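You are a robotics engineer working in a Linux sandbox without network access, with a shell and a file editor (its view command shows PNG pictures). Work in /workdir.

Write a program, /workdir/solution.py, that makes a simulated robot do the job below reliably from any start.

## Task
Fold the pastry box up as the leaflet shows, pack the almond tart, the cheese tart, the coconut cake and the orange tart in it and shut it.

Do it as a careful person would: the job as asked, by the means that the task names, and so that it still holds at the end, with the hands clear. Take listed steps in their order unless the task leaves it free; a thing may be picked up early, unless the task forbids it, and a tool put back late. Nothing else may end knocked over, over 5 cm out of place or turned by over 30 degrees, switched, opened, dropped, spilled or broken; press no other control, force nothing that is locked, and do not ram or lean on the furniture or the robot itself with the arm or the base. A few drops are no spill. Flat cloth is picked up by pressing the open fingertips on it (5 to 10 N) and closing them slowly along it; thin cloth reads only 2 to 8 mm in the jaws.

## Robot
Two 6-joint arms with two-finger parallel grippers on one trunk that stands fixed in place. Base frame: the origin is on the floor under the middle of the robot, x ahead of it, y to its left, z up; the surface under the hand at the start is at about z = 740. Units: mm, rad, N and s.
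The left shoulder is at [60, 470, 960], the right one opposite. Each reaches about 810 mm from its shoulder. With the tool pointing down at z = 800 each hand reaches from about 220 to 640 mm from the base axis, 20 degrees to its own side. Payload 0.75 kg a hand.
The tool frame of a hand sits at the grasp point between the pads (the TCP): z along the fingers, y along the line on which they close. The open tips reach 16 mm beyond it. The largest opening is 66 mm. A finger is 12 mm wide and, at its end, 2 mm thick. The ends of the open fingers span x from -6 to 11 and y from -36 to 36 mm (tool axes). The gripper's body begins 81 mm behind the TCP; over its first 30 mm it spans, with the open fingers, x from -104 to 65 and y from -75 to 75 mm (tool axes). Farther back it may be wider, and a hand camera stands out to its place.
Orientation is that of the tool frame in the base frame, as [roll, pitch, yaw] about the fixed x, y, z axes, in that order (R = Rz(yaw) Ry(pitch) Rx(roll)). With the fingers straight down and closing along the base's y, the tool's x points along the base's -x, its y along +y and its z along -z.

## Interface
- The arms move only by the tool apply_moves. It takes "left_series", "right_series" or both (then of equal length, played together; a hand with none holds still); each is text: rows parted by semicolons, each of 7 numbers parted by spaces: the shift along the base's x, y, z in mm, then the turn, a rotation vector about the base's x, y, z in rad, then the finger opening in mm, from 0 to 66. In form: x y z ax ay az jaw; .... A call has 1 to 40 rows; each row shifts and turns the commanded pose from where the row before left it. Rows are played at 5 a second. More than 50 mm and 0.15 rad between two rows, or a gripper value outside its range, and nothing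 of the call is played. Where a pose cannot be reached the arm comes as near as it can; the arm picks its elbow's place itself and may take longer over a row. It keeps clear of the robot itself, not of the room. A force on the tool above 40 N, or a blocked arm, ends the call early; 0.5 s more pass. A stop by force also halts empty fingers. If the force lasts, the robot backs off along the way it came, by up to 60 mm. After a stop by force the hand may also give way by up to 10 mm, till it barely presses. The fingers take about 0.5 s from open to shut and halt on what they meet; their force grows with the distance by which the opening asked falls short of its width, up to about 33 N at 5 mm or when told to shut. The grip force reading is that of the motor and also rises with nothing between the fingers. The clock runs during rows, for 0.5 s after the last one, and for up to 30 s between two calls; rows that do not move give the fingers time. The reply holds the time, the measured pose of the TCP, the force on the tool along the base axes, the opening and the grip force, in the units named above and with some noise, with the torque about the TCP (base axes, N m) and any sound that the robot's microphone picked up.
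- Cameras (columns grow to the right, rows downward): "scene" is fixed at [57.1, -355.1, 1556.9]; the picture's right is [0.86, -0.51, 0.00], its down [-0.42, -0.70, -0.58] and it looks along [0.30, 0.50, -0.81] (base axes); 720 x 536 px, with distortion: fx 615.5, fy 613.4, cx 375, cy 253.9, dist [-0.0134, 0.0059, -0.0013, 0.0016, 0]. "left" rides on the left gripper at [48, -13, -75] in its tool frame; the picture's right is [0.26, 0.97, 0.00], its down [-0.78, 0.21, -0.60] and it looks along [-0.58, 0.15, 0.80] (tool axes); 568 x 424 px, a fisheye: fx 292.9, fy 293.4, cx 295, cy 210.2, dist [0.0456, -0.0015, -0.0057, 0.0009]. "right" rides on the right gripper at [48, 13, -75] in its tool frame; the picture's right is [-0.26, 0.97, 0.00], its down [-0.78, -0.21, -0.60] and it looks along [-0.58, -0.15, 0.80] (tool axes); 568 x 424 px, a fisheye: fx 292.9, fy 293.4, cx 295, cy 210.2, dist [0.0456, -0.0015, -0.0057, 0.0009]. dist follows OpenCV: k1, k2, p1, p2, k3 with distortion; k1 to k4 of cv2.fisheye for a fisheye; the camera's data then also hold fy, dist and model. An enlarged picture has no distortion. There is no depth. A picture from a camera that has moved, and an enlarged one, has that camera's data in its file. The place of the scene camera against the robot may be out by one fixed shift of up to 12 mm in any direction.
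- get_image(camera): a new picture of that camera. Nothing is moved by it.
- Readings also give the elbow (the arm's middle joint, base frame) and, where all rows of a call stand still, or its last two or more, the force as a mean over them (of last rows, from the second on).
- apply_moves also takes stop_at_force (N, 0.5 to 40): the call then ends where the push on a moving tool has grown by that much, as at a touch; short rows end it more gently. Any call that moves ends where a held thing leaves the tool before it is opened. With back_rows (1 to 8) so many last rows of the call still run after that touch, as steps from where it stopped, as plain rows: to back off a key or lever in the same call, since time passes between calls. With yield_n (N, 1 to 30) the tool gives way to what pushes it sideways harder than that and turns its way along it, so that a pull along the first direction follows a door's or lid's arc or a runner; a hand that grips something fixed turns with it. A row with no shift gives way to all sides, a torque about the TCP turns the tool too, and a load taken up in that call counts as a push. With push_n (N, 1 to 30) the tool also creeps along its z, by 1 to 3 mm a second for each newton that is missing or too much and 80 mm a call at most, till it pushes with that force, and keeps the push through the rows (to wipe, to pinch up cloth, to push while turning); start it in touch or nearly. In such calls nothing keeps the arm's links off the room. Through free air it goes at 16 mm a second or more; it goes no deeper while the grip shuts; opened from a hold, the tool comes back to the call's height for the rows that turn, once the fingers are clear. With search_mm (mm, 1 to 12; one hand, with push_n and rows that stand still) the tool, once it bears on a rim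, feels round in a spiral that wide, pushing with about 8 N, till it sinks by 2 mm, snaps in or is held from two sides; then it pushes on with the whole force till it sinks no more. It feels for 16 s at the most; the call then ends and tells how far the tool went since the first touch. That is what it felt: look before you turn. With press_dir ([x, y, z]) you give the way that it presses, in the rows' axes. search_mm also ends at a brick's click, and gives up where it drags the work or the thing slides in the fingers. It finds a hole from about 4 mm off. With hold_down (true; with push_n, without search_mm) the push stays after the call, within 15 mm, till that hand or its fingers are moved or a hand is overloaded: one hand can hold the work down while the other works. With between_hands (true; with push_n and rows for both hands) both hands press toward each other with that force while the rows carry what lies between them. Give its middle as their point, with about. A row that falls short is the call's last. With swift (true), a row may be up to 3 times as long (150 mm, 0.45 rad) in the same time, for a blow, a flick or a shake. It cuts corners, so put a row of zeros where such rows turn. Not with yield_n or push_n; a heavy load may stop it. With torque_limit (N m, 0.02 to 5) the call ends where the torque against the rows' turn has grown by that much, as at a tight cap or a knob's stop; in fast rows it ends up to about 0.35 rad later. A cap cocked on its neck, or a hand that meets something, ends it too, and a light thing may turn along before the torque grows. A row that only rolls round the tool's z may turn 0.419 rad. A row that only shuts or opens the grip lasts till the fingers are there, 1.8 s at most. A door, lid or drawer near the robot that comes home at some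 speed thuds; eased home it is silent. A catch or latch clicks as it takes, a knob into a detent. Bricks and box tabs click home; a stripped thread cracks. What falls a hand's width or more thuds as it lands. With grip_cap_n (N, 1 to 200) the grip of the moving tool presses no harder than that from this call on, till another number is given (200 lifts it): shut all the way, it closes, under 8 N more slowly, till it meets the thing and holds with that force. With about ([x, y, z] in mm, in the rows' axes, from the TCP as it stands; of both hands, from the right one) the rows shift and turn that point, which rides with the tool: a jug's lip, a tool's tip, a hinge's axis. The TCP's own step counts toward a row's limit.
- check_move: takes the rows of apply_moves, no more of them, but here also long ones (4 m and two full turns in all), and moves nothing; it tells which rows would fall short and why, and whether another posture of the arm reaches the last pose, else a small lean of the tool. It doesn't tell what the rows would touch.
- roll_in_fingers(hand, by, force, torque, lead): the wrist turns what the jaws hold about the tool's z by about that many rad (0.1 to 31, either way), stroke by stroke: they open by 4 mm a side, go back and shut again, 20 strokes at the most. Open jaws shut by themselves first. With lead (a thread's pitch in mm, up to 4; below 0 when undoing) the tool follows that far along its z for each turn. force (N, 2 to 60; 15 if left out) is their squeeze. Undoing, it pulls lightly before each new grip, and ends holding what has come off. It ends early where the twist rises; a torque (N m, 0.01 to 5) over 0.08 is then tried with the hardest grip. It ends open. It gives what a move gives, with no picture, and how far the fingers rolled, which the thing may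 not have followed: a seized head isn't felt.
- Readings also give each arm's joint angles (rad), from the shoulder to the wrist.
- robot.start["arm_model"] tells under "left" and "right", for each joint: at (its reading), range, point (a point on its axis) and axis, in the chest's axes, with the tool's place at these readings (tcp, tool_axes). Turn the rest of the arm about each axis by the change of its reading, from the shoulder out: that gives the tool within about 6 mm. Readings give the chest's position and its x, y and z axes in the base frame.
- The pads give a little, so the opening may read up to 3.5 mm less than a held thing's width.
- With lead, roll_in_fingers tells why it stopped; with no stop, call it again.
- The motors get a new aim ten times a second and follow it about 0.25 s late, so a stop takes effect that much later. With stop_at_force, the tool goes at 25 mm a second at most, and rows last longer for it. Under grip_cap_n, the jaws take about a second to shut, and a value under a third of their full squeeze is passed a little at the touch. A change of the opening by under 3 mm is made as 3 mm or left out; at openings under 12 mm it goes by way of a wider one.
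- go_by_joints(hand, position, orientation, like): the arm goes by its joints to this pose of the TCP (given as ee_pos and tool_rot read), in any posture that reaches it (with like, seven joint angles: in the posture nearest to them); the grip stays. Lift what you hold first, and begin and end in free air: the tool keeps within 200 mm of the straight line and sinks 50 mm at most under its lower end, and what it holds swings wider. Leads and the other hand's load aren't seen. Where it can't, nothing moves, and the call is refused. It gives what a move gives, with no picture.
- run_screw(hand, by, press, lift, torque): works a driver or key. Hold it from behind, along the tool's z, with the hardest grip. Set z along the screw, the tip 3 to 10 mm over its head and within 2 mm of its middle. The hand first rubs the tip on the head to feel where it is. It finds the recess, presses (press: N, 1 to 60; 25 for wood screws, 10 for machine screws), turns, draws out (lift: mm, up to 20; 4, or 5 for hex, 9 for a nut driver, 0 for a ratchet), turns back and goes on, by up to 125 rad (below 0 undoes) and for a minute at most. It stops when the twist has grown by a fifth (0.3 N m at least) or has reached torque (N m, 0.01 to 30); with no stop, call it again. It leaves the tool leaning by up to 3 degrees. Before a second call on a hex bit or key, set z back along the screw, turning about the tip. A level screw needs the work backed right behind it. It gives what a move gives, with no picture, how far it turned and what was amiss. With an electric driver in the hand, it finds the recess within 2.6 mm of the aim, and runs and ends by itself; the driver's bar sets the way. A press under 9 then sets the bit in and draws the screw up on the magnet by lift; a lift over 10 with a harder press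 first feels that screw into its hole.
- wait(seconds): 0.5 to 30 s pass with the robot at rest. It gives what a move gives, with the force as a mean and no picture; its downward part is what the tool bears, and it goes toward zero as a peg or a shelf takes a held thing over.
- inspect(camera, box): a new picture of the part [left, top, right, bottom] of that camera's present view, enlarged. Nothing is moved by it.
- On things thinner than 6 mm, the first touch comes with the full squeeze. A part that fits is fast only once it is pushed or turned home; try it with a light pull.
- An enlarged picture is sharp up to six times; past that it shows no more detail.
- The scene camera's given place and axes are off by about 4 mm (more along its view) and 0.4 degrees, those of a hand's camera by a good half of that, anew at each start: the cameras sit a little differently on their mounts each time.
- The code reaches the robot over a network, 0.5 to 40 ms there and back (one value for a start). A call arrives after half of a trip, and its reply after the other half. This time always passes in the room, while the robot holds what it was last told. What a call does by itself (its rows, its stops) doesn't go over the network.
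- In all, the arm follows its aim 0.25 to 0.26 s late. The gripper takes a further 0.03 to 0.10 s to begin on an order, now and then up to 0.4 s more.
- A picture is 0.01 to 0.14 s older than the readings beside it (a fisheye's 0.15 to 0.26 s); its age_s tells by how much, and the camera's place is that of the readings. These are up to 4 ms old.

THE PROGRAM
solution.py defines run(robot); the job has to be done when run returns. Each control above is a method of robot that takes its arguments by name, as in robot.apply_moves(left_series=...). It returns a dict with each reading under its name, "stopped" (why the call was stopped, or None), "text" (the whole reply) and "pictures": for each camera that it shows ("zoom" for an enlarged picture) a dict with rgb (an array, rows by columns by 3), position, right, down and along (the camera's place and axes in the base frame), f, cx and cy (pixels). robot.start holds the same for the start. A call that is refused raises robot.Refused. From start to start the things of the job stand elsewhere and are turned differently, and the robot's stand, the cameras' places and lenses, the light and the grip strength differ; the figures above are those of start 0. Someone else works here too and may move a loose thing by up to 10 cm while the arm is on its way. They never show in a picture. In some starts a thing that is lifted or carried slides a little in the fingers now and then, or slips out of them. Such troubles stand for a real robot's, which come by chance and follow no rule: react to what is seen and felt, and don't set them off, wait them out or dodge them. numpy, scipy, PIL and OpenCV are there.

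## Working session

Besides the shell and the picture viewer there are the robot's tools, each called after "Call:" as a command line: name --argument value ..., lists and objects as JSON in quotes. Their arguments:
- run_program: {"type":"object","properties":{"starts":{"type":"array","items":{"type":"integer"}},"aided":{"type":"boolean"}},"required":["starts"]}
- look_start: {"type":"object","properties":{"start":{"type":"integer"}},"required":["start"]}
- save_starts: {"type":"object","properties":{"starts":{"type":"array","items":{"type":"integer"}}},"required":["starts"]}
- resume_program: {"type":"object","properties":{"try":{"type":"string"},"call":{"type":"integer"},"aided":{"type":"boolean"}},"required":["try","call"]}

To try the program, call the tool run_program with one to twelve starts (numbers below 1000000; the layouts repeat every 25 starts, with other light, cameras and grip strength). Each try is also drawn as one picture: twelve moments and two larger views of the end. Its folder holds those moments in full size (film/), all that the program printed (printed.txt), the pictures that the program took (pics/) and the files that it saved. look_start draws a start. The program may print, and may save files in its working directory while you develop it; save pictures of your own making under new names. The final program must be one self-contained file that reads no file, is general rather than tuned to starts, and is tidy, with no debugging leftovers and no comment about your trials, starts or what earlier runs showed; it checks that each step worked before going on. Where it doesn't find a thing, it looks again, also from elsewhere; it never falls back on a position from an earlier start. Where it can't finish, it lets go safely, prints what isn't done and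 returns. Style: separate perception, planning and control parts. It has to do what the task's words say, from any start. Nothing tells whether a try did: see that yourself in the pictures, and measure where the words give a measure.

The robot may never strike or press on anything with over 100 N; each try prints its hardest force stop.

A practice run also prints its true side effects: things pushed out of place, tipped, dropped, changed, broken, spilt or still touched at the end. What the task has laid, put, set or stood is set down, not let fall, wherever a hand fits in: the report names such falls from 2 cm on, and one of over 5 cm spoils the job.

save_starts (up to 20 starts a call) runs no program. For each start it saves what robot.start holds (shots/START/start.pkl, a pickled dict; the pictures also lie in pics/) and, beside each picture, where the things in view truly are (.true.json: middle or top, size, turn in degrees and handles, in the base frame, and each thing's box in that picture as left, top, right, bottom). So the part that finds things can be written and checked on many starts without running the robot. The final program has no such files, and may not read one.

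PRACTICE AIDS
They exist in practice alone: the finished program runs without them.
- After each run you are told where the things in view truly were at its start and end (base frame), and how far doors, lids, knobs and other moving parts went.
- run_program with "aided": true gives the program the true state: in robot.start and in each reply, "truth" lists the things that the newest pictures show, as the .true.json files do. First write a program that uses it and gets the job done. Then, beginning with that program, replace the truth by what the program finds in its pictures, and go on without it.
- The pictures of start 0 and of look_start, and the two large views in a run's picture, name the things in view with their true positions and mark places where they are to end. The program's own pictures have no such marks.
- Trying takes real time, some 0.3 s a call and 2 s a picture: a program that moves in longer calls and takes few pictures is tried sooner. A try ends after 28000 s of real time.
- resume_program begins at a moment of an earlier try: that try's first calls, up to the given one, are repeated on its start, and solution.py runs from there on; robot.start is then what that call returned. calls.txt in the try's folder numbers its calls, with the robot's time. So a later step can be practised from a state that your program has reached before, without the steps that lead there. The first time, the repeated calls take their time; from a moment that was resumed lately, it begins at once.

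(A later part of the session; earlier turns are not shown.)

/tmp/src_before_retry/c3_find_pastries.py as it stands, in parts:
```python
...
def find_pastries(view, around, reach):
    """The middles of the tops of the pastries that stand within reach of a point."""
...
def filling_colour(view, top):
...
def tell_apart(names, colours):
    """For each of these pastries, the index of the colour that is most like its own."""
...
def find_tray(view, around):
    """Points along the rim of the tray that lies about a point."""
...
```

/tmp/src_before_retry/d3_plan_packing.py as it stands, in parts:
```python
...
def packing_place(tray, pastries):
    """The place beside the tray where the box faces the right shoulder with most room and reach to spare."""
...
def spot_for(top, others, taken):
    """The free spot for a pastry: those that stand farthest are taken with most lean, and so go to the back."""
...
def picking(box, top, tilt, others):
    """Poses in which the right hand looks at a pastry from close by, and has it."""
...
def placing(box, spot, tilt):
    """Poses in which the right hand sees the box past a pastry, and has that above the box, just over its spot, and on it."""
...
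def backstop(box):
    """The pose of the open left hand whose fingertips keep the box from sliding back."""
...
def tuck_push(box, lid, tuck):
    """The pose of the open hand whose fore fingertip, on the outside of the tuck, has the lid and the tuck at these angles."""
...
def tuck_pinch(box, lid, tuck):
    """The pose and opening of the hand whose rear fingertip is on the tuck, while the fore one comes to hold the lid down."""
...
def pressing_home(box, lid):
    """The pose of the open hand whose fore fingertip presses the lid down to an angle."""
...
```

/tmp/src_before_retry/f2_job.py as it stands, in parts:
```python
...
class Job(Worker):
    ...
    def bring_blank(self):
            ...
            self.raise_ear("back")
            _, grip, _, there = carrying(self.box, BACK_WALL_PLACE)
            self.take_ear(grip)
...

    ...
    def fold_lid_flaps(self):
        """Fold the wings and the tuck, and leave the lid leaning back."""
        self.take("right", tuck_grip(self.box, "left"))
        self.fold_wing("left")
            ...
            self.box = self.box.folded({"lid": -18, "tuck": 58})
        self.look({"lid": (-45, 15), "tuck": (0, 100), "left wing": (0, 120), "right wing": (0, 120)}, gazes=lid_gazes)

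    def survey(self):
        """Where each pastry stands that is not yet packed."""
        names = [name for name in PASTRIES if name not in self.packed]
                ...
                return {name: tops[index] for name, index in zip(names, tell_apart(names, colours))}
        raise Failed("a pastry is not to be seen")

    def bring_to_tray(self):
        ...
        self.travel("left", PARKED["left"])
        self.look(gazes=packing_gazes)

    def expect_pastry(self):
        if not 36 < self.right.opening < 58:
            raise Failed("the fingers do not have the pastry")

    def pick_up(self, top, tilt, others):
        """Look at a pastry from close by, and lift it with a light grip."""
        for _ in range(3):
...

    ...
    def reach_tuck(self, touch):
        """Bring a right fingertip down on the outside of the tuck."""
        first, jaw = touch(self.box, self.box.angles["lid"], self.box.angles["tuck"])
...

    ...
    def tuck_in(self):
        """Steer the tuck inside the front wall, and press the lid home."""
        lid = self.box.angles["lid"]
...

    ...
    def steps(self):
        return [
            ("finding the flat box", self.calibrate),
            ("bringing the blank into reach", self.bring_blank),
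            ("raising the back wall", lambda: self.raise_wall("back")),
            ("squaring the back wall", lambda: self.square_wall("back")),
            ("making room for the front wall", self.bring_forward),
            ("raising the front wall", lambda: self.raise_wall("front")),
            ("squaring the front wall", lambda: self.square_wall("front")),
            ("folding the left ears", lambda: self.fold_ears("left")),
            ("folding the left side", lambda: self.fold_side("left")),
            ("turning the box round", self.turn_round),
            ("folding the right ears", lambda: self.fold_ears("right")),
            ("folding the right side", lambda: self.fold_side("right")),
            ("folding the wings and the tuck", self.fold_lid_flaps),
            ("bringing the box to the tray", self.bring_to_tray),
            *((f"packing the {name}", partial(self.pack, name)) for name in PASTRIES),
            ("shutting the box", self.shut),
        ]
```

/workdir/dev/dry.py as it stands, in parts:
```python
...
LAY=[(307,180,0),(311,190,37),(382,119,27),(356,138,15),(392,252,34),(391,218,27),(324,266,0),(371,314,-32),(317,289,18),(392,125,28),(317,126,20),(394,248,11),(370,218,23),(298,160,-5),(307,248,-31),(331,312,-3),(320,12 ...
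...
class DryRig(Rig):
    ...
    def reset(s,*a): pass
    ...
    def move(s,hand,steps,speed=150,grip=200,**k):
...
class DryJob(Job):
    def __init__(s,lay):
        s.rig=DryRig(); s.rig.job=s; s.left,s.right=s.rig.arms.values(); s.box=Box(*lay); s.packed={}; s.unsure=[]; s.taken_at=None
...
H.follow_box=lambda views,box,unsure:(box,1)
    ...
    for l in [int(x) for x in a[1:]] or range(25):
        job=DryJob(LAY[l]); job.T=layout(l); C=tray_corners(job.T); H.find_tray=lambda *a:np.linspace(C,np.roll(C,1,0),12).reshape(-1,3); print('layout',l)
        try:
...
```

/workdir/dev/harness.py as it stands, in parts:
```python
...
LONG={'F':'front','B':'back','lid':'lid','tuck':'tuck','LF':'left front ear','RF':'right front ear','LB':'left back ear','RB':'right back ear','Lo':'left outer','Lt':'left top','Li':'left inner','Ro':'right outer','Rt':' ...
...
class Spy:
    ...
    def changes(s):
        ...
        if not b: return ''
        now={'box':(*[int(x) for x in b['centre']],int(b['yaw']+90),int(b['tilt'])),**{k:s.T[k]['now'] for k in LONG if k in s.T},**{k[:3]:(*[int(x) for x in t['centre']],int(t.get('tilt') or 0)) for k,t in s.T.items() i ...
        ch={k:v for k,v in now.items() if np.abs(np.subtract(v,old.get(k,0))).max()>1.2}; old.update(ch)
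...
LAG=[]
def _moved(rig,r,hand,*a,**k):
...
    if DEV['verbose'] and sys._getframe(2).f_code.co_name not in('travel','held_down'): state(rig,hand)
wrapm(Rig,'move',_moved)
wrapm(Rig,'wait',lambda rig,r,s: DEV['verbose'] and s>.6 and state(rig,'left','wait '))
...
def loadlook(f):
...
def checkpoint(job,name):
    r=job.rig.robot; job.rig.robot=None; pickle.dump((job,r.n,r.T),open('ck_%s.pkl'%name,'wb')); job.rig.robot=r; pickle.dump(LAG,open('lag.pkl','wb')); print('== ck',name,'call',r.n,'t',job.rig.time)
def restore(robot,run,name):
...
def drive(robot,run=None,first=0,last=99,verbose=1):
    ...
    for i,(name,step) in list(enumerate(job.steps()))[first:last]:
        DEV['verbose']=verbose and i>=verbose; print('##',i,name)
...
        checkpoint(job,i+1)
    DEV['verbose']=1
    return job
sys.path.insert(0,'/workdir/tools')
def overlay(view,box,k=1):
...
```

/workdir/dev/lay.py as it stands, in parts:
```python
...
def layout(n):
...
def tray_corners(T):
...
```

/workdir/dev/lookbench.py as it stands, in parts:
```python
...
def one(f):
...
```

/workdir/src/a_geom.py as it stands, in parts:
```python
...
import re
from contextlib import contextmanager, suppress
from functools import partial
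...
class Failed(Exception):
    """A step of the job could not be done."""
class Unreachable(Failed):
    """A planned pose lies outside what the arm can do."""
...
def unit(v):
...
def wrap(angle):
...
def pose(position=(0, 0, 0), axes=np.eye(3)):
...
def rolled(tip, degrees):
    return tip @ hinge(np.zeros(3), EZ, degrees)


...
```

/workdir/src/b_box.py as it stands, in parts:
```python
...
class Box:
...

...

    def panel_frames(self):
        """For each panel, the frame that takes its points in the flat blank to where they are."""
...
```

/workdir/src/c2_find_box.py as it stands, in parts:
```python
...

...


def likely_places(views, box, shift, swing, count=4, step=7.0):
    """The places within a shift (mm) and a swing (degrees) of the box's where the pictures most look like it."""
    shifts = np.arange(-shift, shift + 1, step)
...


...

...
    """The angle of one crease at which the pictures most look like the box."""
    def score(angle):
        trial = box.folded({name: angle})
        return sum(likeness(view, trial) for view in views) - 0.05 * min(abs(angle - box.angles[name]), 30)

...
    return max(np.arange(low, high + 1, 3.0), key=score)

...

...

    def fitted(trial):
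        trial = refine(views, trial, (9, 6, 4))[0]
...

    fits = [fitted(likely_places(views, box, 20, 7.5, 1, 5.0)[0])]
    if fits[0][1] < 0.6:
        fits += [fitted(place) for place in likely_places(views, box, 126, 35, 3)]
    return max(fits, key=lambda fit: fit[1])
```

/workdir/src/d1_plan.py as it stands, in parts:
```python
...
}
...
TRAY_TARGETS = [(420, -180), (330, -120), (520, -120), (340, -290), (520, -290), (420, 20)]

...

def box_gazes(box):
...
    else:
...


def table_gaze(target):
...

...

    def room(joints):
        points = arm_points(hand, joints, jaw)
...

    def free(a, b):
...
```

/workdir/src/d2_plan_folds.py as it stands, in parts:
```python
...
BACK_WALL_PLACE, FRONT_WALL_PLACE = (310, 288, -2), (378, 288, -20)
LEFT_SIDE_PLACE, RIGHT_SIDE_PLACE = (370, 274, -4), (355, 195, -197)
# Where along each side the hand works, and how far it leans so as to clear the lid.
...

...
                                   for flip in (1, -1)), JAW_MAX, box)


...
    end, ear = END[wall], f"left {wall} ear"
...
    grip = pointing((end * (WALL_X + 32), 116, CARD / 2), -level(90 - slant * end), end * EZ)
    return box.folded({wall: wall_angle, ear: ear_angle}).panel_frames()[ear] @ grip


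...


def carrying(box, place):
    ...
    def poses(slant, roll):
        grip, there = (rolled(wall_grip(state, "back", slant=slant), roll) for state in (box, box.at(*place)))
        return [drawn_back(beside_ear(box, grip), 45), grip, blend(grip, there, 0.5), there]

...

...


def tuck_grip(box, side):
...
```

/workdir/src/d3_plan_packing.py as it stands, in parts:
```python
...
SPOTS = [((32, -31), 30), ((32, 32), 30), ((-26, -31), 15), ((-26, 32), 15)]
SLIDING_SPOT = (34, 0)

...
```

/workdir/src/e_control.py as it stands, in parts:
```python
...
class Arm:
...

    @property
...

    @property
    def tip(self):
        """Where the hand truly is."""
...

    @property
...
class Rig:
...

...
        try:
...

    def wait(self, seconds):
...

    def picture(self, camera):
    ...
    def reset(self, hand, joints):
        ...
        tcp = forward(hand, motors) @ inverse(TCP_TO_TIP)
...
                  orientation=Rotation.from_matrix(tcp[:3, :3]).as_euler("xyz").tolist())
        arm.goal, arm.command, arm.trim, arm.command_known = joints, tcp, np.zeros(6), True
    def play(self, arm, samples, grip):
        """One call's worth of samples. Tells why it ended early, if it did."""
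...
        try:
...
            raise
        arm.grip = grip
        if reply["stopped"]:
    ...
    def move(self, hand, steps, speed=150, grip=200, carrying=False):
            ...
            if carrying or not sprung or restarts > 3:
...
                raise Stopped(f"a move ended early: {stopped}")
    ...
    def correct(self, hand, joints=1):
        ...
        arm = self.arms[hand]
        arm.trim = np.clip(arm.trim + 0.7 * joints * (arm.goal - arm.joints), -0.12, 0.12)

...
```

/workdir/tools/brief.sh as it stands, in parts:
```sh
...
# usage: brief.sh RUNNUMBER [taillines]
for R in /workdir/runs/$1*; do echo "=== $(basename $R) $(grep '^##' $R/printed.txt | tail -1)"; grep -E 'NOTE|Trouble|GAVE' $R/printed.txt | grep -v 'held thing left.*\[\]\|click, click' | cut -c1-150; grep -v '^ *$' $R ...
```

```bash
cd /workdir; cp -r src /tmp/src_before_retry; cat > src/f1_worker.py <<'EOF'
# ---------------------------------------------------------------------------
# Control: looking at the box, getting about it and holding it
# ---------------------------------------------------------------------------

HOLDING_FORCE = 18


class Worker:
    """The rig together with what it knows of itself and of the box."""

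    def __init__(self, robot):
        self.rig = Rig(robot)
        self.left, self.right = self.rig.arms.values()
        self.box = self.calibration = self.held_at = None
        self.unsure = []    # the creases that were worked on since the last look

    def travel(self, hand, target, jaw=JAW_MAX, then=()):
        """Go to a pose or to joint angles by a free way."""
        arm, other = self.rig.arms[hand], self.rig.arms[OTHER[hand]]
        goal = target if target.ndim == 1 else arm.joints_for(target)
        way = route(hand, arm.goal, goal, max(jaw, arm.jaw), self.box, arm_points(other.hand, other.joints, other.jaw))
        if not arm.command_known:
            self.rig.reset(hand, arm.goal)
        arm.trim = np.zeros(6)
        self.rig.move(hand, [*way[:-1], (goal, jaw), *then], 230)

    def park(self, hand):
        self.travel(hand, PARKED[hand])

    def withdraw(self):
        """Let go of the box with both hands, wherever they are, and take them away from it."""
        near = [arm for arm in (self.left, self.right) if gaps(arm_points(arm.hand, arm.joints, arm.jaw), self.box).min() < 40]
        for arm in near:
            arm.trim = np.zeros(6)
            with suppress(Failed):
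                self.rig.move(arm.hand, [arm.joints, min(arm.opening + 30, JAW_MAX)])
            for _ in range(3):
                with suppress(Failed):
                    self.rig.move(arm.hand, [shifted(drawn_back(arm.aim, 22), 5 * EZ)], 80)
        for hand in HANDS:
            with suppress(Failed):
                self.park(hand)

    def view(self, hand):
        return self.calibration.place(self.rig.picture(hand))

    def view_from(self, hand, tip):
        self.travel(hand, tip)
        return self.view(hand)

    def find_blank(self):
        for camera in ("scene", *HANDS):
            view, guess = self.rig.picture(camera), Box(345, 200, 0)
            if fit_view(view, guess, 190, 55):
                frame = view.read @ inverse(view.frame) @ guess.frame
                return Box(*frame[:2, 3], deg(np.arctan2(frame[1, 0], frame[0, 0])))
        return None

    def calibrate(self):
        """Find the flat blank, and learn from it where the hands truly are."""
        self.box = self.find_blank()
        for hand in HANDS:
            self.rig.reset(hand, PARKED[hand])
        self.box = self.box or self.find_blank()
        if self.box is None:
            raise Failed("the flat box is not to be seen")
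        views = []
        for hand in HANDS[::-1]:
            for spec in CALIBRATION_GAZES[hand]:
                self.travel(hand, gaze(hand, carry(self.box.frame, (30, 0, 0)), *spec))
                view = self.rig.picture(hand)
                views += [view] * bool(fit_view(view, self.box, 70, 12.5))
                view.maps.clear()
            self.park(hand)
            if sum(view.camera == hand for view in views) < 4:
                raise Failed(f"the {hand} hand's camera does not find the flat box")
        calibration, self.box, agreed = calibrate(views, self.box)
        if np.sort(agreed)[2] < 0.55:
            raise Failed("the pictures of the flat box disagree")
        self.calibration = calibration
        for hand in HANDS:
            self.rig.arms[hand].calibrate(calibration.offsets[hand])

    def look(self, hands=HANDS):
        """Find the box anew, and the angles of the creases that were worked on."""
        gazes, views = [(hand, tip) for hand, tip in box_gazes(self.box) if hand in hands], []
        for first in range(0, len(gazes), 2):
            views += [self.view_from(hand, tip) for hand, tip in gazes[first:first + 2]]
            box, agreed = follow_box(views, self.box, self.unsure)
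            if agreed > 0.55:
                self.box, self.unsure = box, []
                return
        raise Failed("the box is not to be seen")

    @contextmanager
    def bending(self, angles):
        """Work on some creases, which should end at about these angles."""
        self.unsure += [name for name in angles if name not in self.unsure]
        yield
        self.box = self.box.folded(angles)

    def expect(self, name, low, high=180):
        if not low <= self.box.angles[name] <= high:
            raise Failed(f"the crease of the {name} stands at {self.box.angles[name]:.0f} degrees")

    def expect_at(self, place):
        if np.any(apart(self.box.frame, Box(*place).frame) > (30, rad(16))):
            raise Failed("the box has not come along")

    def pinch(self, hand="left"):
        self.rig.move(hand, [0, 0])
        if not 0.7 < self.rig.arms[hand].opening < 14:
            raise Failed("the fingers have missed the card")

    def take(self, hand, grip, jaw=50):
        self.travel(hand, drawn_back(grip, 58), jaw)
        self.rig.move(hand, [grip], 100)
        self.rig.settle(hand, within=3)
        self.pinch(hand)

    def let_go(self, hand, jaw=30):
        self.rig.move(hand, [jaw, drawn_back(self.rig.arms[hand].aim, 62)])

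    def press_down(self, tip):
        self.rig.move("right", [tip, self.right.bearing(tip, -HOLDING_FORCE * EZ)], 60)

    def follow_holder(self):
        """Shift the box by as much as the hand that holds it has given way."""
        self.box = self.box.at(*self.right.tip[:2, 3] - self.held_at, self.box.heading)

    @contextmanager
    def held_down(self, by_front=False):
        """Keep the box still with the right hand, on its flat right side or by its front wall."""
        tip, jaw = (front_grip(self.box), 36) if by_front else (holding_down(self.box, HOLDING_FORCE), JAW_MAX)
        self.travel("right", shifted(tip, 80 * EZ), jaw, then=[shifted(tip, 12 * EZ)])
        if by_front:
            self.rig.move("right", [tip], 60)
            self.pinch("right")
        self.held_at = self.right.tip[:2, 3] - self.box.place[:2]
        self.press_down(tip)
        yield
        self.rig.move("right", [self.right.joints_for(tip), jaw], 80)
        self.rig.move("right", [shifted(tip, 80 * EZ)])
        self.park("right")
EOF
cat > src/f2_folding.py <<'EOF'
# ---------------------------------------------------------------------------
# The job: folding. Each step starts from the box as it was last seen, and so may be tried again.
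# ---------------------------------------------------------------------------

CREASE_TIME = 11


class Folder(Worker):

    def prise_ear(self, wall):
        """Raise a flat ear by the friction of a fingertip on its edge; it stays a little raised."""
        ear = f"left {wall} ear"
        if self.box.angles[ear] + self.box.angles[wall] > 14:
            return
        above, near, down, *arc, away = prising(self.box, wall)
        toward_holder = unit((self.right.tip - down)[:3, 3] * (1, 1, 0))
        force = 7.5 * unit(toward_holder - self.box.frame[:3, 1])
        with self.bending({ear: 27}):
            self.travel("left", above, then=[near])
            self.rig.move("left", [down], 40)
            self.rig.move("left", [self.left.bearing(arc[0], force - 3 * EZ)], 40)
            self.rig.move("left", [self.left.bearing(tip, force) for tip in arc[1:]], 200)
            self.rig.move("left", [away])
        self.look(["left"])
        self.expect(ear, 14)

    def take_ear(self, grip):
        """Pass the lower finger under a raised ear from the side, and shut the fingers on it."""
        beside = beside_ear(self.box, grip)
        self.travel("left", drawn_back(beside, 45), 56, then=[beside])
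        self.rig.settle("left", within=2.5)
        self.rig.move("left", [grip], 80)
        self.rig.move("left", [25, 15, 8, 3], 100)
        self.pinch()

    def bring_blank(self):
        """Slide the flat blank to where there is room to fold it."""
        with self.held_down():
            self.prise_ear("back")
            _, grip, _, there = carrying(self.box, BACK_WALL_PLACE)
            with self.bending({"left back ear": 28}):
                self.take_ear(grip)
        self.rig.move("left", [there], 90)
        self.box = self.box.at(*BACK_WALL_PLACE)
        self.rig.move("left", [15, 35, 56, beside_ear(self.box, there), drawn_back(beside_ear(self.box, there), 45)])
        self.look()
        self.expect_at(BACK_WALL_PLACE)

    def raise_wall(self, wall, place):
        """Take a wall by its left ear, fold it up, and leave the box at a place."""
        start = self.box.angles[wall]
        with self.held_down():
            self.prise_ear(wall)
            with self.bending({wall: start, f"left {wall} ear": 3}):
                self.take_ear(wall_grip(self.box, wall, start))
        self.rig.move("left", [wall_grip(self.box, wall, angle) for angle in np.linspace(start, 134, 7)[1:]])
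        self.box = self.box.folded({wall: 73})
        self.rig.wait(5)
        self.rig.move("left", [wall_grip(self.box, wall, angle) for angle in (115, 90)] + [wall_grip(self.box, wall, 78, 3)])
        self.box = self.box.at(*place)
        self.rig.move("left", [wall_grip(self.box, wall, 78, 3)], 100)
        self.let_go("left")
        self.look()
        self.expect(wall, 50)

    def bring_forward(self):
        """Slide the box away from the robot by its back ear, to make room before its front wall."""
        angles = self.box.angles["back"], self.box.angles["left back ear"]
        with self.bending({"left back ear": angles[1]}):
            self.take("left", wall_grip(self.box, "back", *angles), 30)
            self.box = self.box.at(*FRONT_WALL_PLACE)
            self.rig.move("left", [wall_grip(self.box, "back", *angles)], 80)
            self.let_go("left")
        self.look()
        self.expect_at(FRONT_WALL_PLACE)

    def square_wall(self, wall):
        """Press a raised wall so far over that it springs back to square."""
        def push(*angles):
            return [wall_push(self.box, wall, angle) for angle in angles]

        first, *way = push(*np.linspace(self.box.angles[wall] - 20, 142, 7))
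        aside = self.box.frame[:3, :3] @ (vec(25, 200, 15) if wall == "back" else vec(0, 0, 35))
        with self.held_down(), self.bending({wall: 90, **{f"{side} {wall} ear": -14 for side in SIGN}}):
            self.travel("left", shifted(first, aside), 0, then=[first])
            self.rig.move("left", way, 90)
            for angle in range(150, 167, 3):
                self.rig.move("left", push(angle), 40)
                self.rig.wait(1)
                if self.left.tip[2, 3] < push(153.7)[0][2, 3] or np.linalg.norm(self.left.force) > 27:
                    break
            self.rig.wait(CREASE_TIME - 2)
            self.rig.move("left", push(135, 120, 105), 80)
            self.rig.move("left", push(90, 72), 25)
            self.rig.move("left", [first, shifted(first, aside)], 200)
        self.look()
        self.expect(wall, 83)

    def fold_back_ear(self, side):
        way = [ear_push(self.box, side, angle) for angle in np.linspace(self.box.angles[f"{side} back ear"] - 22, 146, 9)]
        self.travel("left", drawn_back(way[0], 70), 0, then=way[:1])
        for part in (way[1:4], way[4:6], way[6:8], way[8:]):
            self.rig.move("left", part, 100)
            self.rig.correct("left", SIDEWAYS_JOINTS)
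        self.rig.wait(CREASE_TIME)
        clear = ear_push(self.box, side, 65)
        self.rig.move("left", [ear_push(self.box, side, 120), ear_push(self.box, side, 92), clear, drawn_back(clear, 80)])

    def fold_front_ear(self, side):
        way = [ear_grip(self.box, side, angle) for angle in np.linspace(self.box.angles[f"{side} front ear"], 152, 9)]
        self.take("left", way[0], 30)
        self.rig.move("left", way[1:])
        self.rig.wait(CREASE_TIME)
        self.rig.move("left", [ear_grip(self.box, side, angle) for angle in (130, 110, 91)])
        self.let_go("left", 22)

    def fold_ears(self, side):
        ears = {f"{side} back ear": self.fold_back_ear, f"{side} front ear": self.fold_front_ear}
        with self.held_down(by_front=side == "right"):
            for ear, fold in ears.items():
                if self.box.angles[ear] < 78:
                    with self.bending({ear: 88}):
                        fold(side)
        self.look()
        for ear in ears:
            self.expect(ear, 74)

    def balance_lid(self):
        """Set the lid a little forward, so that its weight no longer pulls the back wall over."""
        lean = 88 - self.box.angles["back"] - self.box.angles["lid"]
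        if lean > 4.5:
            start = lid_push(self.box, -2 * lean - 12)
            aside = 100 * self.box.frame[:3, 1]
            way = [lid_push(self.box, angle) for angle in (0, 10, min(2 + 2.3 * lean, 24), 8, -8)]
            with self.bending({"back": 87, "lid": 2}):
                self.travel("left", shifted(start, aside), 0, then=[start])
                self.rig.move("left", [*way, shifted(way[-1], aside)], 100)

    def fork_side(self, side):
        """Pass the lower finger under a flat side's free edge, which rises as the box is tipped back."""
        self.travel("left", under_side(self.box, side, -22, 30), then=[under_side(self.box, side, -16, 6)])
        self.rig.move("right", [self.right.joints_for(front_grip(self.box)), front_grip(self.box, 8.5)], 80)
        self.rig.move("left", [under_side(self.box, side, 4, 5), under_side(self.box, side, 16, 9)], 50)
        self.press_down(front_grip(self.box))
        self.follow_holder()

    def curl_side(self, side):
        """Take a side by its free edge and break its three creases in.

        Of the two that lie close together, a push makes the first give and a pull the second.
        Only if they then share the fold do the tabs both clear the floor and reach their slots.
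        """
        def grip(*angles):
            return side_grip(self.box, side, *angles)

        self.fork_side(side)
        self.rig.move("left", [grip(30, 22)], 60)
        self.rig.move("left", [50, 35, 20, 10, 3])
        self.pinch()
        outward = side_frame(self.box, side)[:3, 1]
        for outer, curl, pull in ((31, 24, -7), (33, 48, -7), (34, 76, -6), (20, 88, 4), (12, 108, 5), (32, 80, 0), (56, 58, 0)):
            self.rig.move("left", [self.left.bearing(grip(outer, curl), pull * unit(outward + np.tan(rad(outer)) * EZ))])
            self.follow_holder()
        rest = grip(24, 56)
        self.rig.move("left", [rest, 30, drawn_back(rest, 50)])

    def roll_side(self, side):
        """Roll a side up, over its ears and down until its tabs meet the floor."""
        self.follow_holder()
        start = vec(self.box.angles[f"{side} outer"], self.box.curl(side))
        first, jaw = rolling(self.box, side, *start - (2, 6), 14)
        self.travel("left", shifted(first, -35 * self.box.panel_frames()[f"{side} inner"][:3, 2]), jaw, then=[first])
        for part in (((34, 60), (47, 66), (60, 72)), ((74, 80), (85, 90)), ((88, 104), (88, 120)), ((88, 140), (89, 160))):
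            self.rig.move("left", [rolling(self.box, side, *np.maximum(angles, start)) for angles in part], 60)
            self.rig.correct("left", SIDEWAYS_JOINTS)
            self.follow_holder()

    def pinch_side(self, side):
        """Pinch a rolled side, and ease the grip while drawing it down, so that its tabs go into the floor."""
        clicks, height = self.rig.clicks, self.left.tip[2, 3] - TABLE
        for lift in (2, 6, 10):
            self.rig.move("left", [(over_wall(self.box, side, height + lift), 0), 0, 0], 30)
            if self.left.opening < 12:
                break
        for drop, grip in ((1, 5), (4, 3), (7, 3)):
            self.rig.move("left", [over_wall(self.box, side, height - drop), 0], 20, grip)
            if self.rig.clicks > clicks:
                break
        self.rig.move("left", [20, 40, over_wall(self.box, side, RIM + 25)])

    def press_side(self, side):
        """Press a side's inner wall home."""
        self.follow_holder()
        ridge = on_ridge(self.box, side)
        self.travel("left", shifted(ridge, 28 * EZ), then=[shifted(ridge, 8 * EZ)])
        self.rig.move("left", [ridge, self.left.bearing(ridge, -15 * EZ)], 30)
        self.rig.move("left", [self.left.joints_for(ridge), shifted(ridge, 40 * EZ)])

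    def fold_side(self, side):
        clicks = self.rig.clicks
        with self.held_down(by_front=True):
            if side == "left":
                self.balance_lid()
            if self.box.curl(side) < 38:
                with self.bending(side_angles(side, 24, 56)):
                    self.curl_side(side)
            with self.bending(side_angles(side, 89, 176)):
                self.roll_side(side)
                self.pinch_side(side)
            if self.rig.clicks == clicks:
                self.look(["left"])
                self.expect(f"{side} outer", 84)
            self.press_side(side)
            if self.rig.clicks == clicks:
                raise Failed(f"the tabs of the {side} side have not clicked")
            self.box = self.box.folded({**side_angles(side, 90, 180), **{f"{side} {wall} ear": 90 for wall in END}})
        self.look()

    def slide_box(self, side, places, spot=None):
        """Take the box by a finished side and slide it through some places."""
        self.take("left", over_wall(self.box, side, 30, spot), 44)
        for goal in places:
            for place in np.linspace(self.box.place, goal, 2 + int(abs(goal[2] - self.box.heading) / 50))[1:]:
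                way = [self.box.at(*each) for each in np.linspace(self.box.place, place, 4)[1:]]
                self.box = way[1]
                self.rig.move("left", [over_wall(box, side, 31, spot) for box in way], 100)
                self.box = way[2]
        self.let_go("left")
        self.park("left")
        self.look()
        self.expect_at(places[-1])

    def turn_round(self):
        """Turn the box clockwise, so that its other side comes to the left hand."""
        self.slide_box("left", [RIGHT_SIDE_PLACE])

    def fold_wing(self, hand):
        """Fold the wing that is nearer to a hand, while the other hand has the lid."""
        side = OTHER[hand]
        start = self.box.angles[f"{side} wing"]
        if start < 15:
            self.take(hand, wing_grip(self.box, side, start))
            self.rig.move(hand, [wing_grip(self.box, side, angle) for angle in (26, 52, 22)])
            self.let_go(hand)
            start, self.box = 22, self.box.folded({f"{side} wing": 22})
        first, jaw = wing_push(self.box, side, start - 42)
        self.travel(hand, drawn_back(first, 65), jaw, then=[first])
        for part in (np.linspace(start, 110, 4), (130, 149)):
            self.rig.move(hand, [wing_push(self.box, side, angle) for angle in part], 80)
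            self.rig.settle(hand, within=2)
        self.rig.wait(CREASE_TIME)
        self.rig.move(hand, [wing_push(self.box, side, angle) for angle in (125, 95, 60)])
        self.rig.move(hand, [drawn_back(self.rig.arms[hand].aim, 70)])

    def fold_wings(self):
        for hand, side in OTHER.items():
            if self.box.angles[f"{side} wing"] < 84:
                self.take(side, tuck_grip(self.box, hand))
                with self.bending({f"{side} wing": 90, "lid": 2}):
                    self.fold_wing(hand)
                self.let_go(side)
        self.park("right")
        self.look()
        for side in SIGN:
            self.expect(f"{side} wing", 82)

    def fold_tuck(self):
        """Fold the tuck only part way, since its spring is to keep the lid shut, and leave the lid leaning back."""
        way = [tuck_grip(self.box.folded({"lid": lid, "tuck": tuck}), "right")
               for lid, tuck in ((-10, 25), (-22, 60), (-34, 100), (-26, 80), (-18, 58))]
        with self.held_down(by_front=True), self.bending({"lid": -15, "tuck": 57}):
            self.take("left", tuck_grip(self.box, "right"))
            self.rig.move("left", way[:3], 100)
            self.rig.wait(CREASE_TIME)
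            self.rig.move("left", way[3:], 100)
            self.let_go("left")
        self.look()
        self.expect("tuck", 42)
        self.expect("lid", -30, -7)
EOF
cat > src/f3_job.py <<'EOF'
# ---------------------------------------------------------------------------
# The job: packing and shutting, and the order of all steps
# ---------------------------------------------------------------------------

PASTRY_GRIP, PASTRY_RELEASE, TRIES = 3.5, 59, 4


class Job(Folder):

    def __init__(self, robot):
        super().__init__(robot)
        self.packed = {}        # the spot of each pastry that is in the box
        self.taken_at = None    # where the right hand took the pastry that it has

    def survey(self):
        """Where each pastry stands that is not yet packed."""
        names = [name for name in PASTRIES if name not in self.packed]
        packed = [carry(self.box.frame, (*spot, PASTRY_TOP - TABLE)) for spot in self.packed.values()]
        tops, colours = [], []
        for target in (*TRAY_TARGETS, self.box.place[:2]):
            view = self.view_from("right", table_gaze(target))
            for top in find_pastries(view, target, 260):
                if all(np.linalg.norm(top - other) > 35 for other in tops + packed):
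                    tops.append(top)
                    colours.append(filling_colour(view, top))
            if len(tops) >= len(names):
                return {name: tops[index] for name, index in zip(names, tell_apart(names, colours))}
        raise Failed("a pastry is not to be seen")

    def bring_to_tray(self):
        self.park("left")
        tops = list(self.survey().values())
        middle = np.mean(tops, 0)
        x, y, heading = packing_place(find_tray(self.view_from("right", table_gaze(middle)), middle), tops)
        self.park("right")
        self.box = self.box.at(self.box.x, self.box.y, self.box.heading % 360)
        self.slide_box("right", [(*TURNING_POINT, heading), (x, y, heading)], SLIDING_SPOT)

    def has_pastry(self):
        return 36 < self.right.opening < 57

    def carry_pastry(self, steps, speed):
        self.rig.move("right", steps, speed, PASTRY_GRIP, carrying=True)
        if not self.has_pastry():
            raise Failed("the fingers do not have the pastry")

    def pick_up(self, top, tilt, others):
        """Look at a pastry from close by, and lift it with a light grip."""
        for _ in range(3):
            seen = find_pastries(self.view_from("right", picking(self.box, top, tilt, others)[0]), top, 30)
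            if not seen:
                raise Failed("the pastry is no longer where it was")
            top, moved = seen[0], np.linalg.norm(seen[0] - top)
            if moved < 12:
                break
        above, grip = picking(self.box, top, tilt, others)
        for tip, speed in ((drawn_back(grip, 22), 100), (grip, 50)):
            self.rig.move("right", [tip], speed)
            self.rig.settle("right", within=1.5)
        self.taken_at = grip
        self.carry_pastry([0, 0], 80)
        self.carry_pastry([shifted(grip, 25 * EZ), shifted(above, 30 * EZ)], 80)

    def set_down(self, over, down):
        self.carry_pastry([over], 100)
        self.rig.settle("right", PASTRY_GRIP, 1.5)
        self.rig.move("right", [down], 50, PASTRY_GRIP)
        self.rig.move("right", [PASTRY_RELEASE, PASTRY_RELEASE], grip=PASTRY_GRIP)
        self.taken_at = None
        self.rig.move("right", [over, drawn_back(over, 62)], 100)

    def put_in(self, spot, tilt):
        """Look where the box is now, and set the pastry that the hand has down on its spot."""
        self.carry_pastry([self.right.joints_for(placing(self.box, spot, tilt)[0])], 150)
        box, agreed = follow_box([self.view("right")], self.box, [])
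        if agreed > 0.5:
            self.box = self.box.at(*box.place)
        _, above, over, down = placing(self.box, spot, tilt)
        self.carry_pastry([above], 100)
        self.set_down(over, down)

    def pack(self, name):
        others = self.survey()
        top = others.pop(name)
        spot, tilt = spot_for(top, others.values(), self.packed.values())
        self.pick_up(top, tilt, others.values())
        self.put_in(spot, tilt)
        if not find_pastries(self.view("right"), carry(self.box.frame, (*spot, 0)), 12):
            raise Failed("the pastry is not on its spot")
        self.packed[name] = spot

    def withdraw(self):
        """Put a pastry that is still in the fingers back, before letting go of everything."""
        if self.taken_at is not None and self.has_pastry():
            with suppress(Failed):
                self.carry_pastry([shifted(tip, (TABLE + 110 - tip[2, 3]) * EZ) for tip in (self.right.tip, self.taken_at)], 80)
                self.set_down(shifted(self.taken_at, 26 * EZ), self.taken_at)
        self.taken_at = None
        super().withdraw()

    def reach_tuck(self, touch):
        """Bring a right fingertip down on the outside of the tuck."""
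        first, jaw = touch(self.box, self.box.angles["lid"], self.box.angles["tuck"])
        clear = shifted(first, -15 * self.box.panel_frames()["tuck"][:3, 2])
        self.travel("right", drawn_back(clear, 50), jaw, then=[clear])
        self.rig.move("right", [first], 60)

    def draw_lid_over(self):
        """Draw the lid forward by its tuck. With that bent square the push runs along the lid, and doesn't tip the box."""
        lid = self.box.angles["lid"]
        self.reach_tuck(tuck_push)
        way = [(lid + 3, 78), *((angle, 98) for angle in np.linspace(lid + 8, 48, 6))]
        self.rig.move("right", [tuck_push(self.box, *angles) for angles in way], 70)
        self.rig.wait(4)
        self.rig.move("right", [tuck_push(self.box, *angles) for angles in ((36, 88), (26, 70), (14, 45))], 70)
        self.rig.move("right", [drawn_back(self.right.aim, 60)])

    def tuck_in(self):
        """Steer the tuck inside the front wall, and press the lid home."""
        lid = min(self.box.angles["lid"], 53)
        self.reach_tuck(tuck_pinch)
        for part in ([(lid + 3, 78), (0.7 * lid + 16, 95), (0.3 * lid + 37, 98), (53, 103)], [(60, 117)], [(72, 111)]):
            self.rig.move("right", [tuck_pinch(self.box, *angles) for angles in part], 50)
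            self.rig.settle("right", within=2)

    def press_lid(self):
        self.rig.move("right", [(pressing_home(self.box, angle), JAW_MAX) for angle in (73, 83, 92)], 40)
        self.rig.settle("right", within=2)
        self.rig.wait(CREASE_TIME)
        self.rig.move("right", [shifted(self.right.aim, 70 * EZ)], 60)

    def shut(self):
        """Shut the lid with the right hand, while the left one keeps the box from sliding back."""
        stop = backstop(self.box)
        self.travel("left", drawn_back(stop, 70), then=[drawn_back(stop, 15)])
        self.rig.settle("left", within=2)
        self.rig.move("left", [stop], 40)
        if self.box.angles["lid"] < 15:
            with self.bending({"lid": 26, "tuck": 56}):
                self.draw_lid_over()
            self.look(["right"])
            self.expect("lid", 15)
        with self.bending({"lid": 90, "tuck": 90}):
            if self.box.angles["lid"] < 68:
                self.tuck_in()
            else:
                self.travel("right", pressing_home(self.box, 50))
            self.press_lid()
        self.let_go("left", JAW_MAX)
        self.park("left")
        self.look()
        self.expect("lid", 86)
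        self.park("right")

    def steps(self):
        return [
            ("finding the flat box", self.calibrate),
            ("bringing the flat box into reach", self.bring_blank),
            ("raising the back wall", partial(self.raise_wall, "back", BACK_WALL_PLACE)),
            ("squaring the back wall", partial(self.square_wall, "back")),
            ("making room for the front wall", self.bring_forward),
            ("raising the front wall", partial(self.raise_wall, "front", LEFT_SIDE_PLACE)),
            ("squaring the front wall", partial(self.square_wall, "front")),
            ("folding the left ears", partial(self.fold_ears, "left")),
            ("folding the left side", partial(self.fold_side, "left")),
            ("turning the box round", self.turn_round),
            ("folding the right ears", partial(self.fold_ears, "right")),
            ("folding the right side", partial(self.fold_side, "right")),
            ("folding the wings", self.fold_wings),
            ("folding the tuck", self.fold_tuck),
            ("bringing the box to the tray", self.bring_to_tray),
            *((f"packing the {name}", partial(self.pack, name)) for name in PASTRIES),
            ("shutting the box", self.shut),
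        ]

    def attempt(self, words, step):
        """Do a step; where it goes wrong, let go, look and begin it again. Tells whether it is done."""
        for _ in range(TRIES):
            try:
                step()
                return True
            except Failed as trouble:
                print(f"Trouble in {words}: {trouble}.")
            if self.calibration:
                self.withdraw()
                with suppress(Failed):
                    self.look()
        return False


def run(robot):
    job = Job(robot)
    steps = job.steps()
    while steps and job.attempt(*steps[0]):
        del steps[0]
    print(f"Not done: {', '.join(words for words, _ in steps)}." if steps else "The box is folded, packed and shut.")
EOF
rm src/f2_job.py; cat > /tmp/e.py <<'EOF'
import sys; sys.path.insert(0,'/workdir/tools')
from sub import *
rep('a_','import contextmanager','import contextmanager, suppress')
fn('b_','''
    def curl(self, side):
        """How far a side's inner wall is curled over from its outer one."""
        return self.angles[f"{side} top"] + self.angles[f"{side} inner"]
''',before='contains')
fn('b_','',name='contains')
rep('c2','''
def likely_places''','''
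# Where each kind of crease can come to rest, in degrees.
CREASE_RANGE = {"front": (0, 99), "back": (0, 99), "ear": (-33, 111), "outer": (0, 90), "top": (0, 84), "inner": (0, 105),
                "lid": (-36, 93), "tuck": (0, 111), "wing": (-6, 111)}


def likely_places''')
rep('c2','def likely_angle(views, box, name, low, high):','def likely_angle(views, box, name):')
rep('c2','0.02 * min(abs(angle - box.angles[name]), 40)\n\n','0.05 * min(abs(angle - box.angles[name]), 30)\n\n    low, high = CREASE_RANGE[name.split()[-1]]\n')
fn('c2','''
def follow_box(views, box, creases):
    """The box as the views show it now, with these creases sought anew, and how well it agrees."""
    creases = [name for name in NAMES if name in creases and not box.fast(name)]

    def fitted(trial):
        trial = refine(views, trial, (9, 6, 4))[0]
        for name in creases:
            trial = trial.folded({name: likely_angle(views, trial, name)})
        return refine(views, trial, (6, 4, 3, 3), creases)

    fits = [fitted(likely_places(views, box, 20, 7.5, 1, 5.0)[0])]
    if fits[0][1] < 0.6:
        fits += [fitted(place) for place in likely_places(views, box, 126, 35, 3)]
    return max(fits, key=lambda fit: fit[1])
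''')
fn('d1','',name='lid_gazes'); fn('d1','',name='packing_gazes')
fn('d1','''
def box_gazes(box):
    """Hands and their poses for looking into the box, whichever way it faces."""
    if abs(wrap(rad(box.heading))) < rad(52):
        gazes = [("left", gaze("left", box.frame[:3, 3] + (0, 30, 20), *spec)) for spec in FOLDING_GAZES]
    elif abs(wrap(rad(box.heading))) < rad(120):
        gazes = [("right", gaze("right", carry(box.frame, (20, 0, 50)), *spec)) for spec in PACKING_GAZES]
    else:
        gazes = [(hand, watching(hand, *carry(box.frame, [eye, (40, 0, 100)]))) for hand, eye in FAR_EYES]
    return [(hand, tip) for hand, tip in gazes if reachable(hand, tip)]
''')
rep('d1','''            return tip
    raise Unreachable(f"the {hand} hand cannot look from {np.round(eye)}")''','''            break
    return tip''')
rep('d1','BOX_GAZES = [(-70, 40, 20, 370), (-20, 12, -20, 370), (-110, 28, -10, 390), (-50, 45, 60, 420)]\n','''FOLDING_GAZES = [(-70, 40, 20, 370), (-20, 12, -20, 370), (-110, 28, -10, 390), (-50, 45, 60, 420)]
PACKING_GAZES = [(-15, 30, -15, 330), (35, 30, 35, 330), (10, 20, 0, 400), (60, 25, 60, 400)]
# Where in the box's frame the cameras go when it faces away from the robot.
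FAR_EYES = [("left", (-130, -170, 290)), ("right", (-130, 190, 270)), ("right", (-40, 260, 270)), ("left", (-30, -250, 290))]
''')
rep('d1','''def route(hand, start, goal, jaw, box):
    """Joint angles to pass through so that the arm keeps clear of the box, the table and the stand."""
    def room(joints):
        return gaps(arm_points(hand, joints, jaw), box).min()
''','''def route(hand, start, goal, jaw, box, other_arm):
    """Joint angles to pass through so that the arm keeps clear of the box, the table, the stand and the other arm's points."""
    other = KDTree(other_arm)

    def room(joints):
        points = arm_points(hand, joints, jaw)
        return min(gaps(points, box).min(), other.query(points[::2], distance_upper_bound=60)[0].min() - 20)
''')
fn('d2','''
def prising(box, wall):
    """Poses in which a fingertip comes down beside the edge of a wall's left ear, meets it and takes it up."""
    edge = vec(92 * END[wall], EAR_EDGE, 0)
    way = [edge + (0, 10, 60), edge + (0, 8, 12), edge + (0, 6, -2),
           *(swung(f"left {wall} ear", angle, edge) for angle in (0, 15, 30, 45)), edge + (0, 20, 55)]
    return first_workable("left", ([box.frame @ by_finger(point, -90, 12, JAW_MAX, flip) for point in way]
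                                   for flip in (1, -1)), JAW_MAX, box)
''')
fn('d2','''
def wall_grip(box, wall, wall_angle=0, ear_angle=None, slant=39):
    """The pose of the hand that has a wall by its left ear, which is raised enough for the hand to clear the table."""
    end, ear = END[wall], f"left {wall} ear"
    if ear_angle is None:
        ear_angle = np.interp(wall_angle, (0, 20, 45, 70, 90, 115, 134), (54, 48, 35, 15, 0, -8, -12))
    grip = pointing((end * (WALL_X + 32), 116, CARD / 2), -level(90 - slant * end), end * EZ)
    return box.folded({wall: wall_angle, ear: ear_angle}).panel_frames()[ear] @ grip
''')
fn('d2','''
def beside_ear(box, grip):
    """The pose from which the open hand comes level to a grip on a left ear."""
    return shifted(grip, 32 * box.frame[:3, 1] + 2 * EZ)
''',before='carrying')
rep('d2','return [drawn_back(grip, 55), grip,','return [drawn_back(beside_ear(box, grip), 45), grip,')
rep('d2','(355, 195, 163)','(355, 195, -197)')
fn('d2','''
def on_ridge(box, side):
    """The pose of the open hand whose fingers lie across a finished side, bearing on the inner edge of its top."""
    return side_frame(box, side) @ pointing((-8 * SIGN[side], 85, RIM), leaning(-90, 55), EX) @ pose((-9.6, 0, 14))
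''',before='tuck_grip')
rep('e_','''    @property
    def tip(self):
        """Where the hand truly is."""
        return forward(self.hand, self.read + self.offsets)
''','''    @property
    def joints(self):
        return self.read + self.offsets

    @property
    def tip(self):
        """Where the hand truly is."""
        return forward(self.hand, self.joints)
''')
rep('e_','arm.goal, arm.trim = arm.read + arm.offsets, np.zeros(6)','arm.goal, arm.trim = arm.joints, np.zeros(6)')
rep('e_','(arm.goal - arm.offsets - arm.read)','(arm.goal - arm.joints)')
rep('e_','''    def wait(self, seconds):
        self.take(self.robot.wait(seconds=seconds))
''','''    def call(self, control, **arguments):
        try:
            return self.take(control(**arguments))
        except self.robot.Refused as refusal:
            raise Stopped(f"a move was refused: {refusal}") from None

    def wait(self, seconds):
        self.call(self.robot.wait, seconds=seconds)
''')
rep('e_','''        self.take(self.robot.go_by_joints(
            hand=hand, position=tcp[:3, 3].tolist(), like=np.insert(motors, 2, 0).tolist(),
            orientation=Rotation.from_matrix(tcp[:3, :3]).as_euler("xyz").tolist()))''','''        self.call(self.robot.go_by_joints, hand=hand, position=tcp[:3, 3].tolist(), like=np.insert(motors, 2, 0).tolist(),
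                  orientation=Rotation.from_matrix(tcp[:3, :3]).as_euler("xyz").tolist())''')
rep('e_','''        reply = self.take(self.robot.apply_moves(grip_cap_n=grip, **{arm.hand + "_series": arm.rows(samples)}))
''','''        before = arm.goal, arm.command, arm.jaw
        try:
            reply = self.call(self.robot.apply_moves, grip_cap_n=grip, **{arm.hand + "_series": arm.rows(samples)})
        except Stopped:
            arm.goal, arm.command, arm.jaw = before
            raise
''')
rep('dev/harness.py','''def _moved(rig,r,hand,*a,**k):
''','''LAG=[]
def _moved(rig,r,hand,*a,**k):
    m=rig.arms[hand]; LAG.append((hand,sys._getframe(2).f_code.co_name,rig.robot.n,m.goal.copy(),m.joints,m.trim.copy(),m.direction.copy(),m.force.copy()))
''')
rep('dev/harness.py',"job.rig.robot=r; print(","job.rig.robot=r; pickle.dump(LAG,open('lag.pkl','wb')); print(")
rep('dev/harness.py',"print('##',i,name); step(); checkpoint(job,i+1)","""print('##',i,name)
        if not job.attempt(name,step): print('GAVE UP'); break
        checkpoint(job,i+1)""")
rep('dev/harness.py',"for k in LONG if k in s.T}}; old","for k in LONG if k in s.T},**{k[:3]:(*[int(x) for x in t['centre']],int(t.get('tilt') or 0)) for k,t in s.T.items() if k in PASTRIES}}; old")
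rep('dev/dry.py',"s.box=Box(*lay); s.packed={}","s.box=Box(*lay); s.packed={}; s.unsure=[]; s.taken_at=None")
rep('dev/dry.py',"    def view_from(s,hand,tip): s.travel(hand,tip); s.rig.time+=.5","""    def view(s,hand): s.rig.time+=.5
    def survey(s): s.view_from('right',table_gaze(TRAY_TARGETS[0])); return {k:vec(*s.T[k]['centre'][:2],PASTRY_TOP) for k in PASTRIES if k not in s.packed}
    def has_pastry(s): return True
from lay import layout,tray_corners
H.find_pastries=lambda v,top,r:[top]""")
rep('dev/dry.py',"job=DryJob(LAY[l]);","job=DryJob(LAY[l]); job.T=layout(l); C=tray_corners(job.T); H.find_tray=lambda *a:np.linspace(C,np.roll(C,1,0),12).reshape(-1,3);")
rep('tools/brief.sh','NOTE|TROUBLE','NOTE|Trouble|GAVE')
rep('tools/brief.sh',"grep -v 'held thing left.*\\[\\]'","grep -v 'held thing left.*\\[\\]\\|click, click'")
EOF
tools/py /tmp/e.py; tools/py dev/lookbench.py 0; time tools/py dev/dry.py 99 3
```

```text
062_start3/look_426 0.60 {} [ 0.  -0.1 -0. ]
062_start3/look_449 0.55 {} [-0.  -9.1 -0.4]
062_start3/look_465 0.59 {'back': '95(89)'} [-0.9  0.8  0.4]
062_start3/look_495 0.58 {} [ 0.1  0.  -0.1]
067_start0/look_188 0.79 {'front': '53(91)', 'right front ear': '4(-22)'} [-0.7  0.1  0.1]
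74 t 0.7 {'ear': '0.1/3.0', 'back': '-0.1/1.5', 'front': '-0.1/2.5', 'lid': '0.1/3.5', 'inner': '-0.5/3.4', 'outer': '-0.8/0.8', 'tuck': '-1.7/2.4', 'wing': '0.7/1.8'}
layout 3Traceback (most recent call last):
  File "/workdir/dev/dry.py", line 44, in <module>
    step()
    ~~~~^^
  File "/workdir/src/f3_job.py", line 37, in bring_to_tray
    self.slide_box("right", [(*TURNING_POINT, heading), (x, y, heading)], SLIDING_SPOT)
                               ^^^^^^^^^^^^^
NameError: name 'TURNING_POINT' is not defined

real	0m11.518s
user	0m11.454s
sys	0m0.052s
```

```bash
cd /workdir; cat > /tmp/e.py <<'EOF'
import sys; sys.path.insert(0,'/workdir/tools')
from sub import *
rep('d3','SLIDING_SPOT = (34, 0)','# Where along its side the box is taken to the tray, and where on the way it is turned.\nSLIDING_SPOT, TURNING_POINT = (34, 0), (335, 205)')
EOF
tools/py /tmp/e.py; time tools/py dev/dry.py 99 3; cat > /tmp/t8.py <<'EOF'
from harness import *
vs,box,unsure,b,T=loadlook('runs/067_start0/look_188.pkl'); b=Box(*b.place,b.angles); box=Box(*box.place,box.angles)
print({k:round(v) for k,v in box.angles.items() if v})
t=refine(vs,likely_places(vs,box,20,7.5,1,5.)[0],(9,6,4))[0]; print(t.place,t.angles['front'])
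for B in (t,b): print([(a,[round(likeness(v,B.folded({'front':a}))) for v in vs]) for a in range(45,100,6)])
cv2.imwrite('/tmp/m1.png',np.hstack([overlay(v,b.folded({'front':53,'right front ear':0})) for v in vs]))
EOF
tools/py /tmp/t8.py
```

```text
layout 3
t 869.8000000000004
{'front': 87, 'back': 85, 'lid': -2, 'left back ear': -2, 'left front ear': -1, 'right back ear': -20, 'right front ear': 1}
(np.float64(369.3666628935091), np.float64(271.39148135175054), np.float64(-11.313490746544762)) 90.58866097190871
[(45, [26, 34]), (51, [29, 35]), (57, [29, 31]), (63, [24, 29]), (69, [22, 30]), (75, [23, 30]), (81, [23, 28]), (87, [23, 31]), (93, [25, 34]), (99, [22, 29])]
[(45, [26, 34]), (51, [29, 36]), (57, [30, 33]), (63, [26, 31]), (69, [24, 31]), (75, [25, 32]), (81, [27, 29]), (87, [28, 34]), (93, [32, 39]), (99, [27, 32])]
real	0m14.812s
user	0m14.132s
sys	0m0.144s
```

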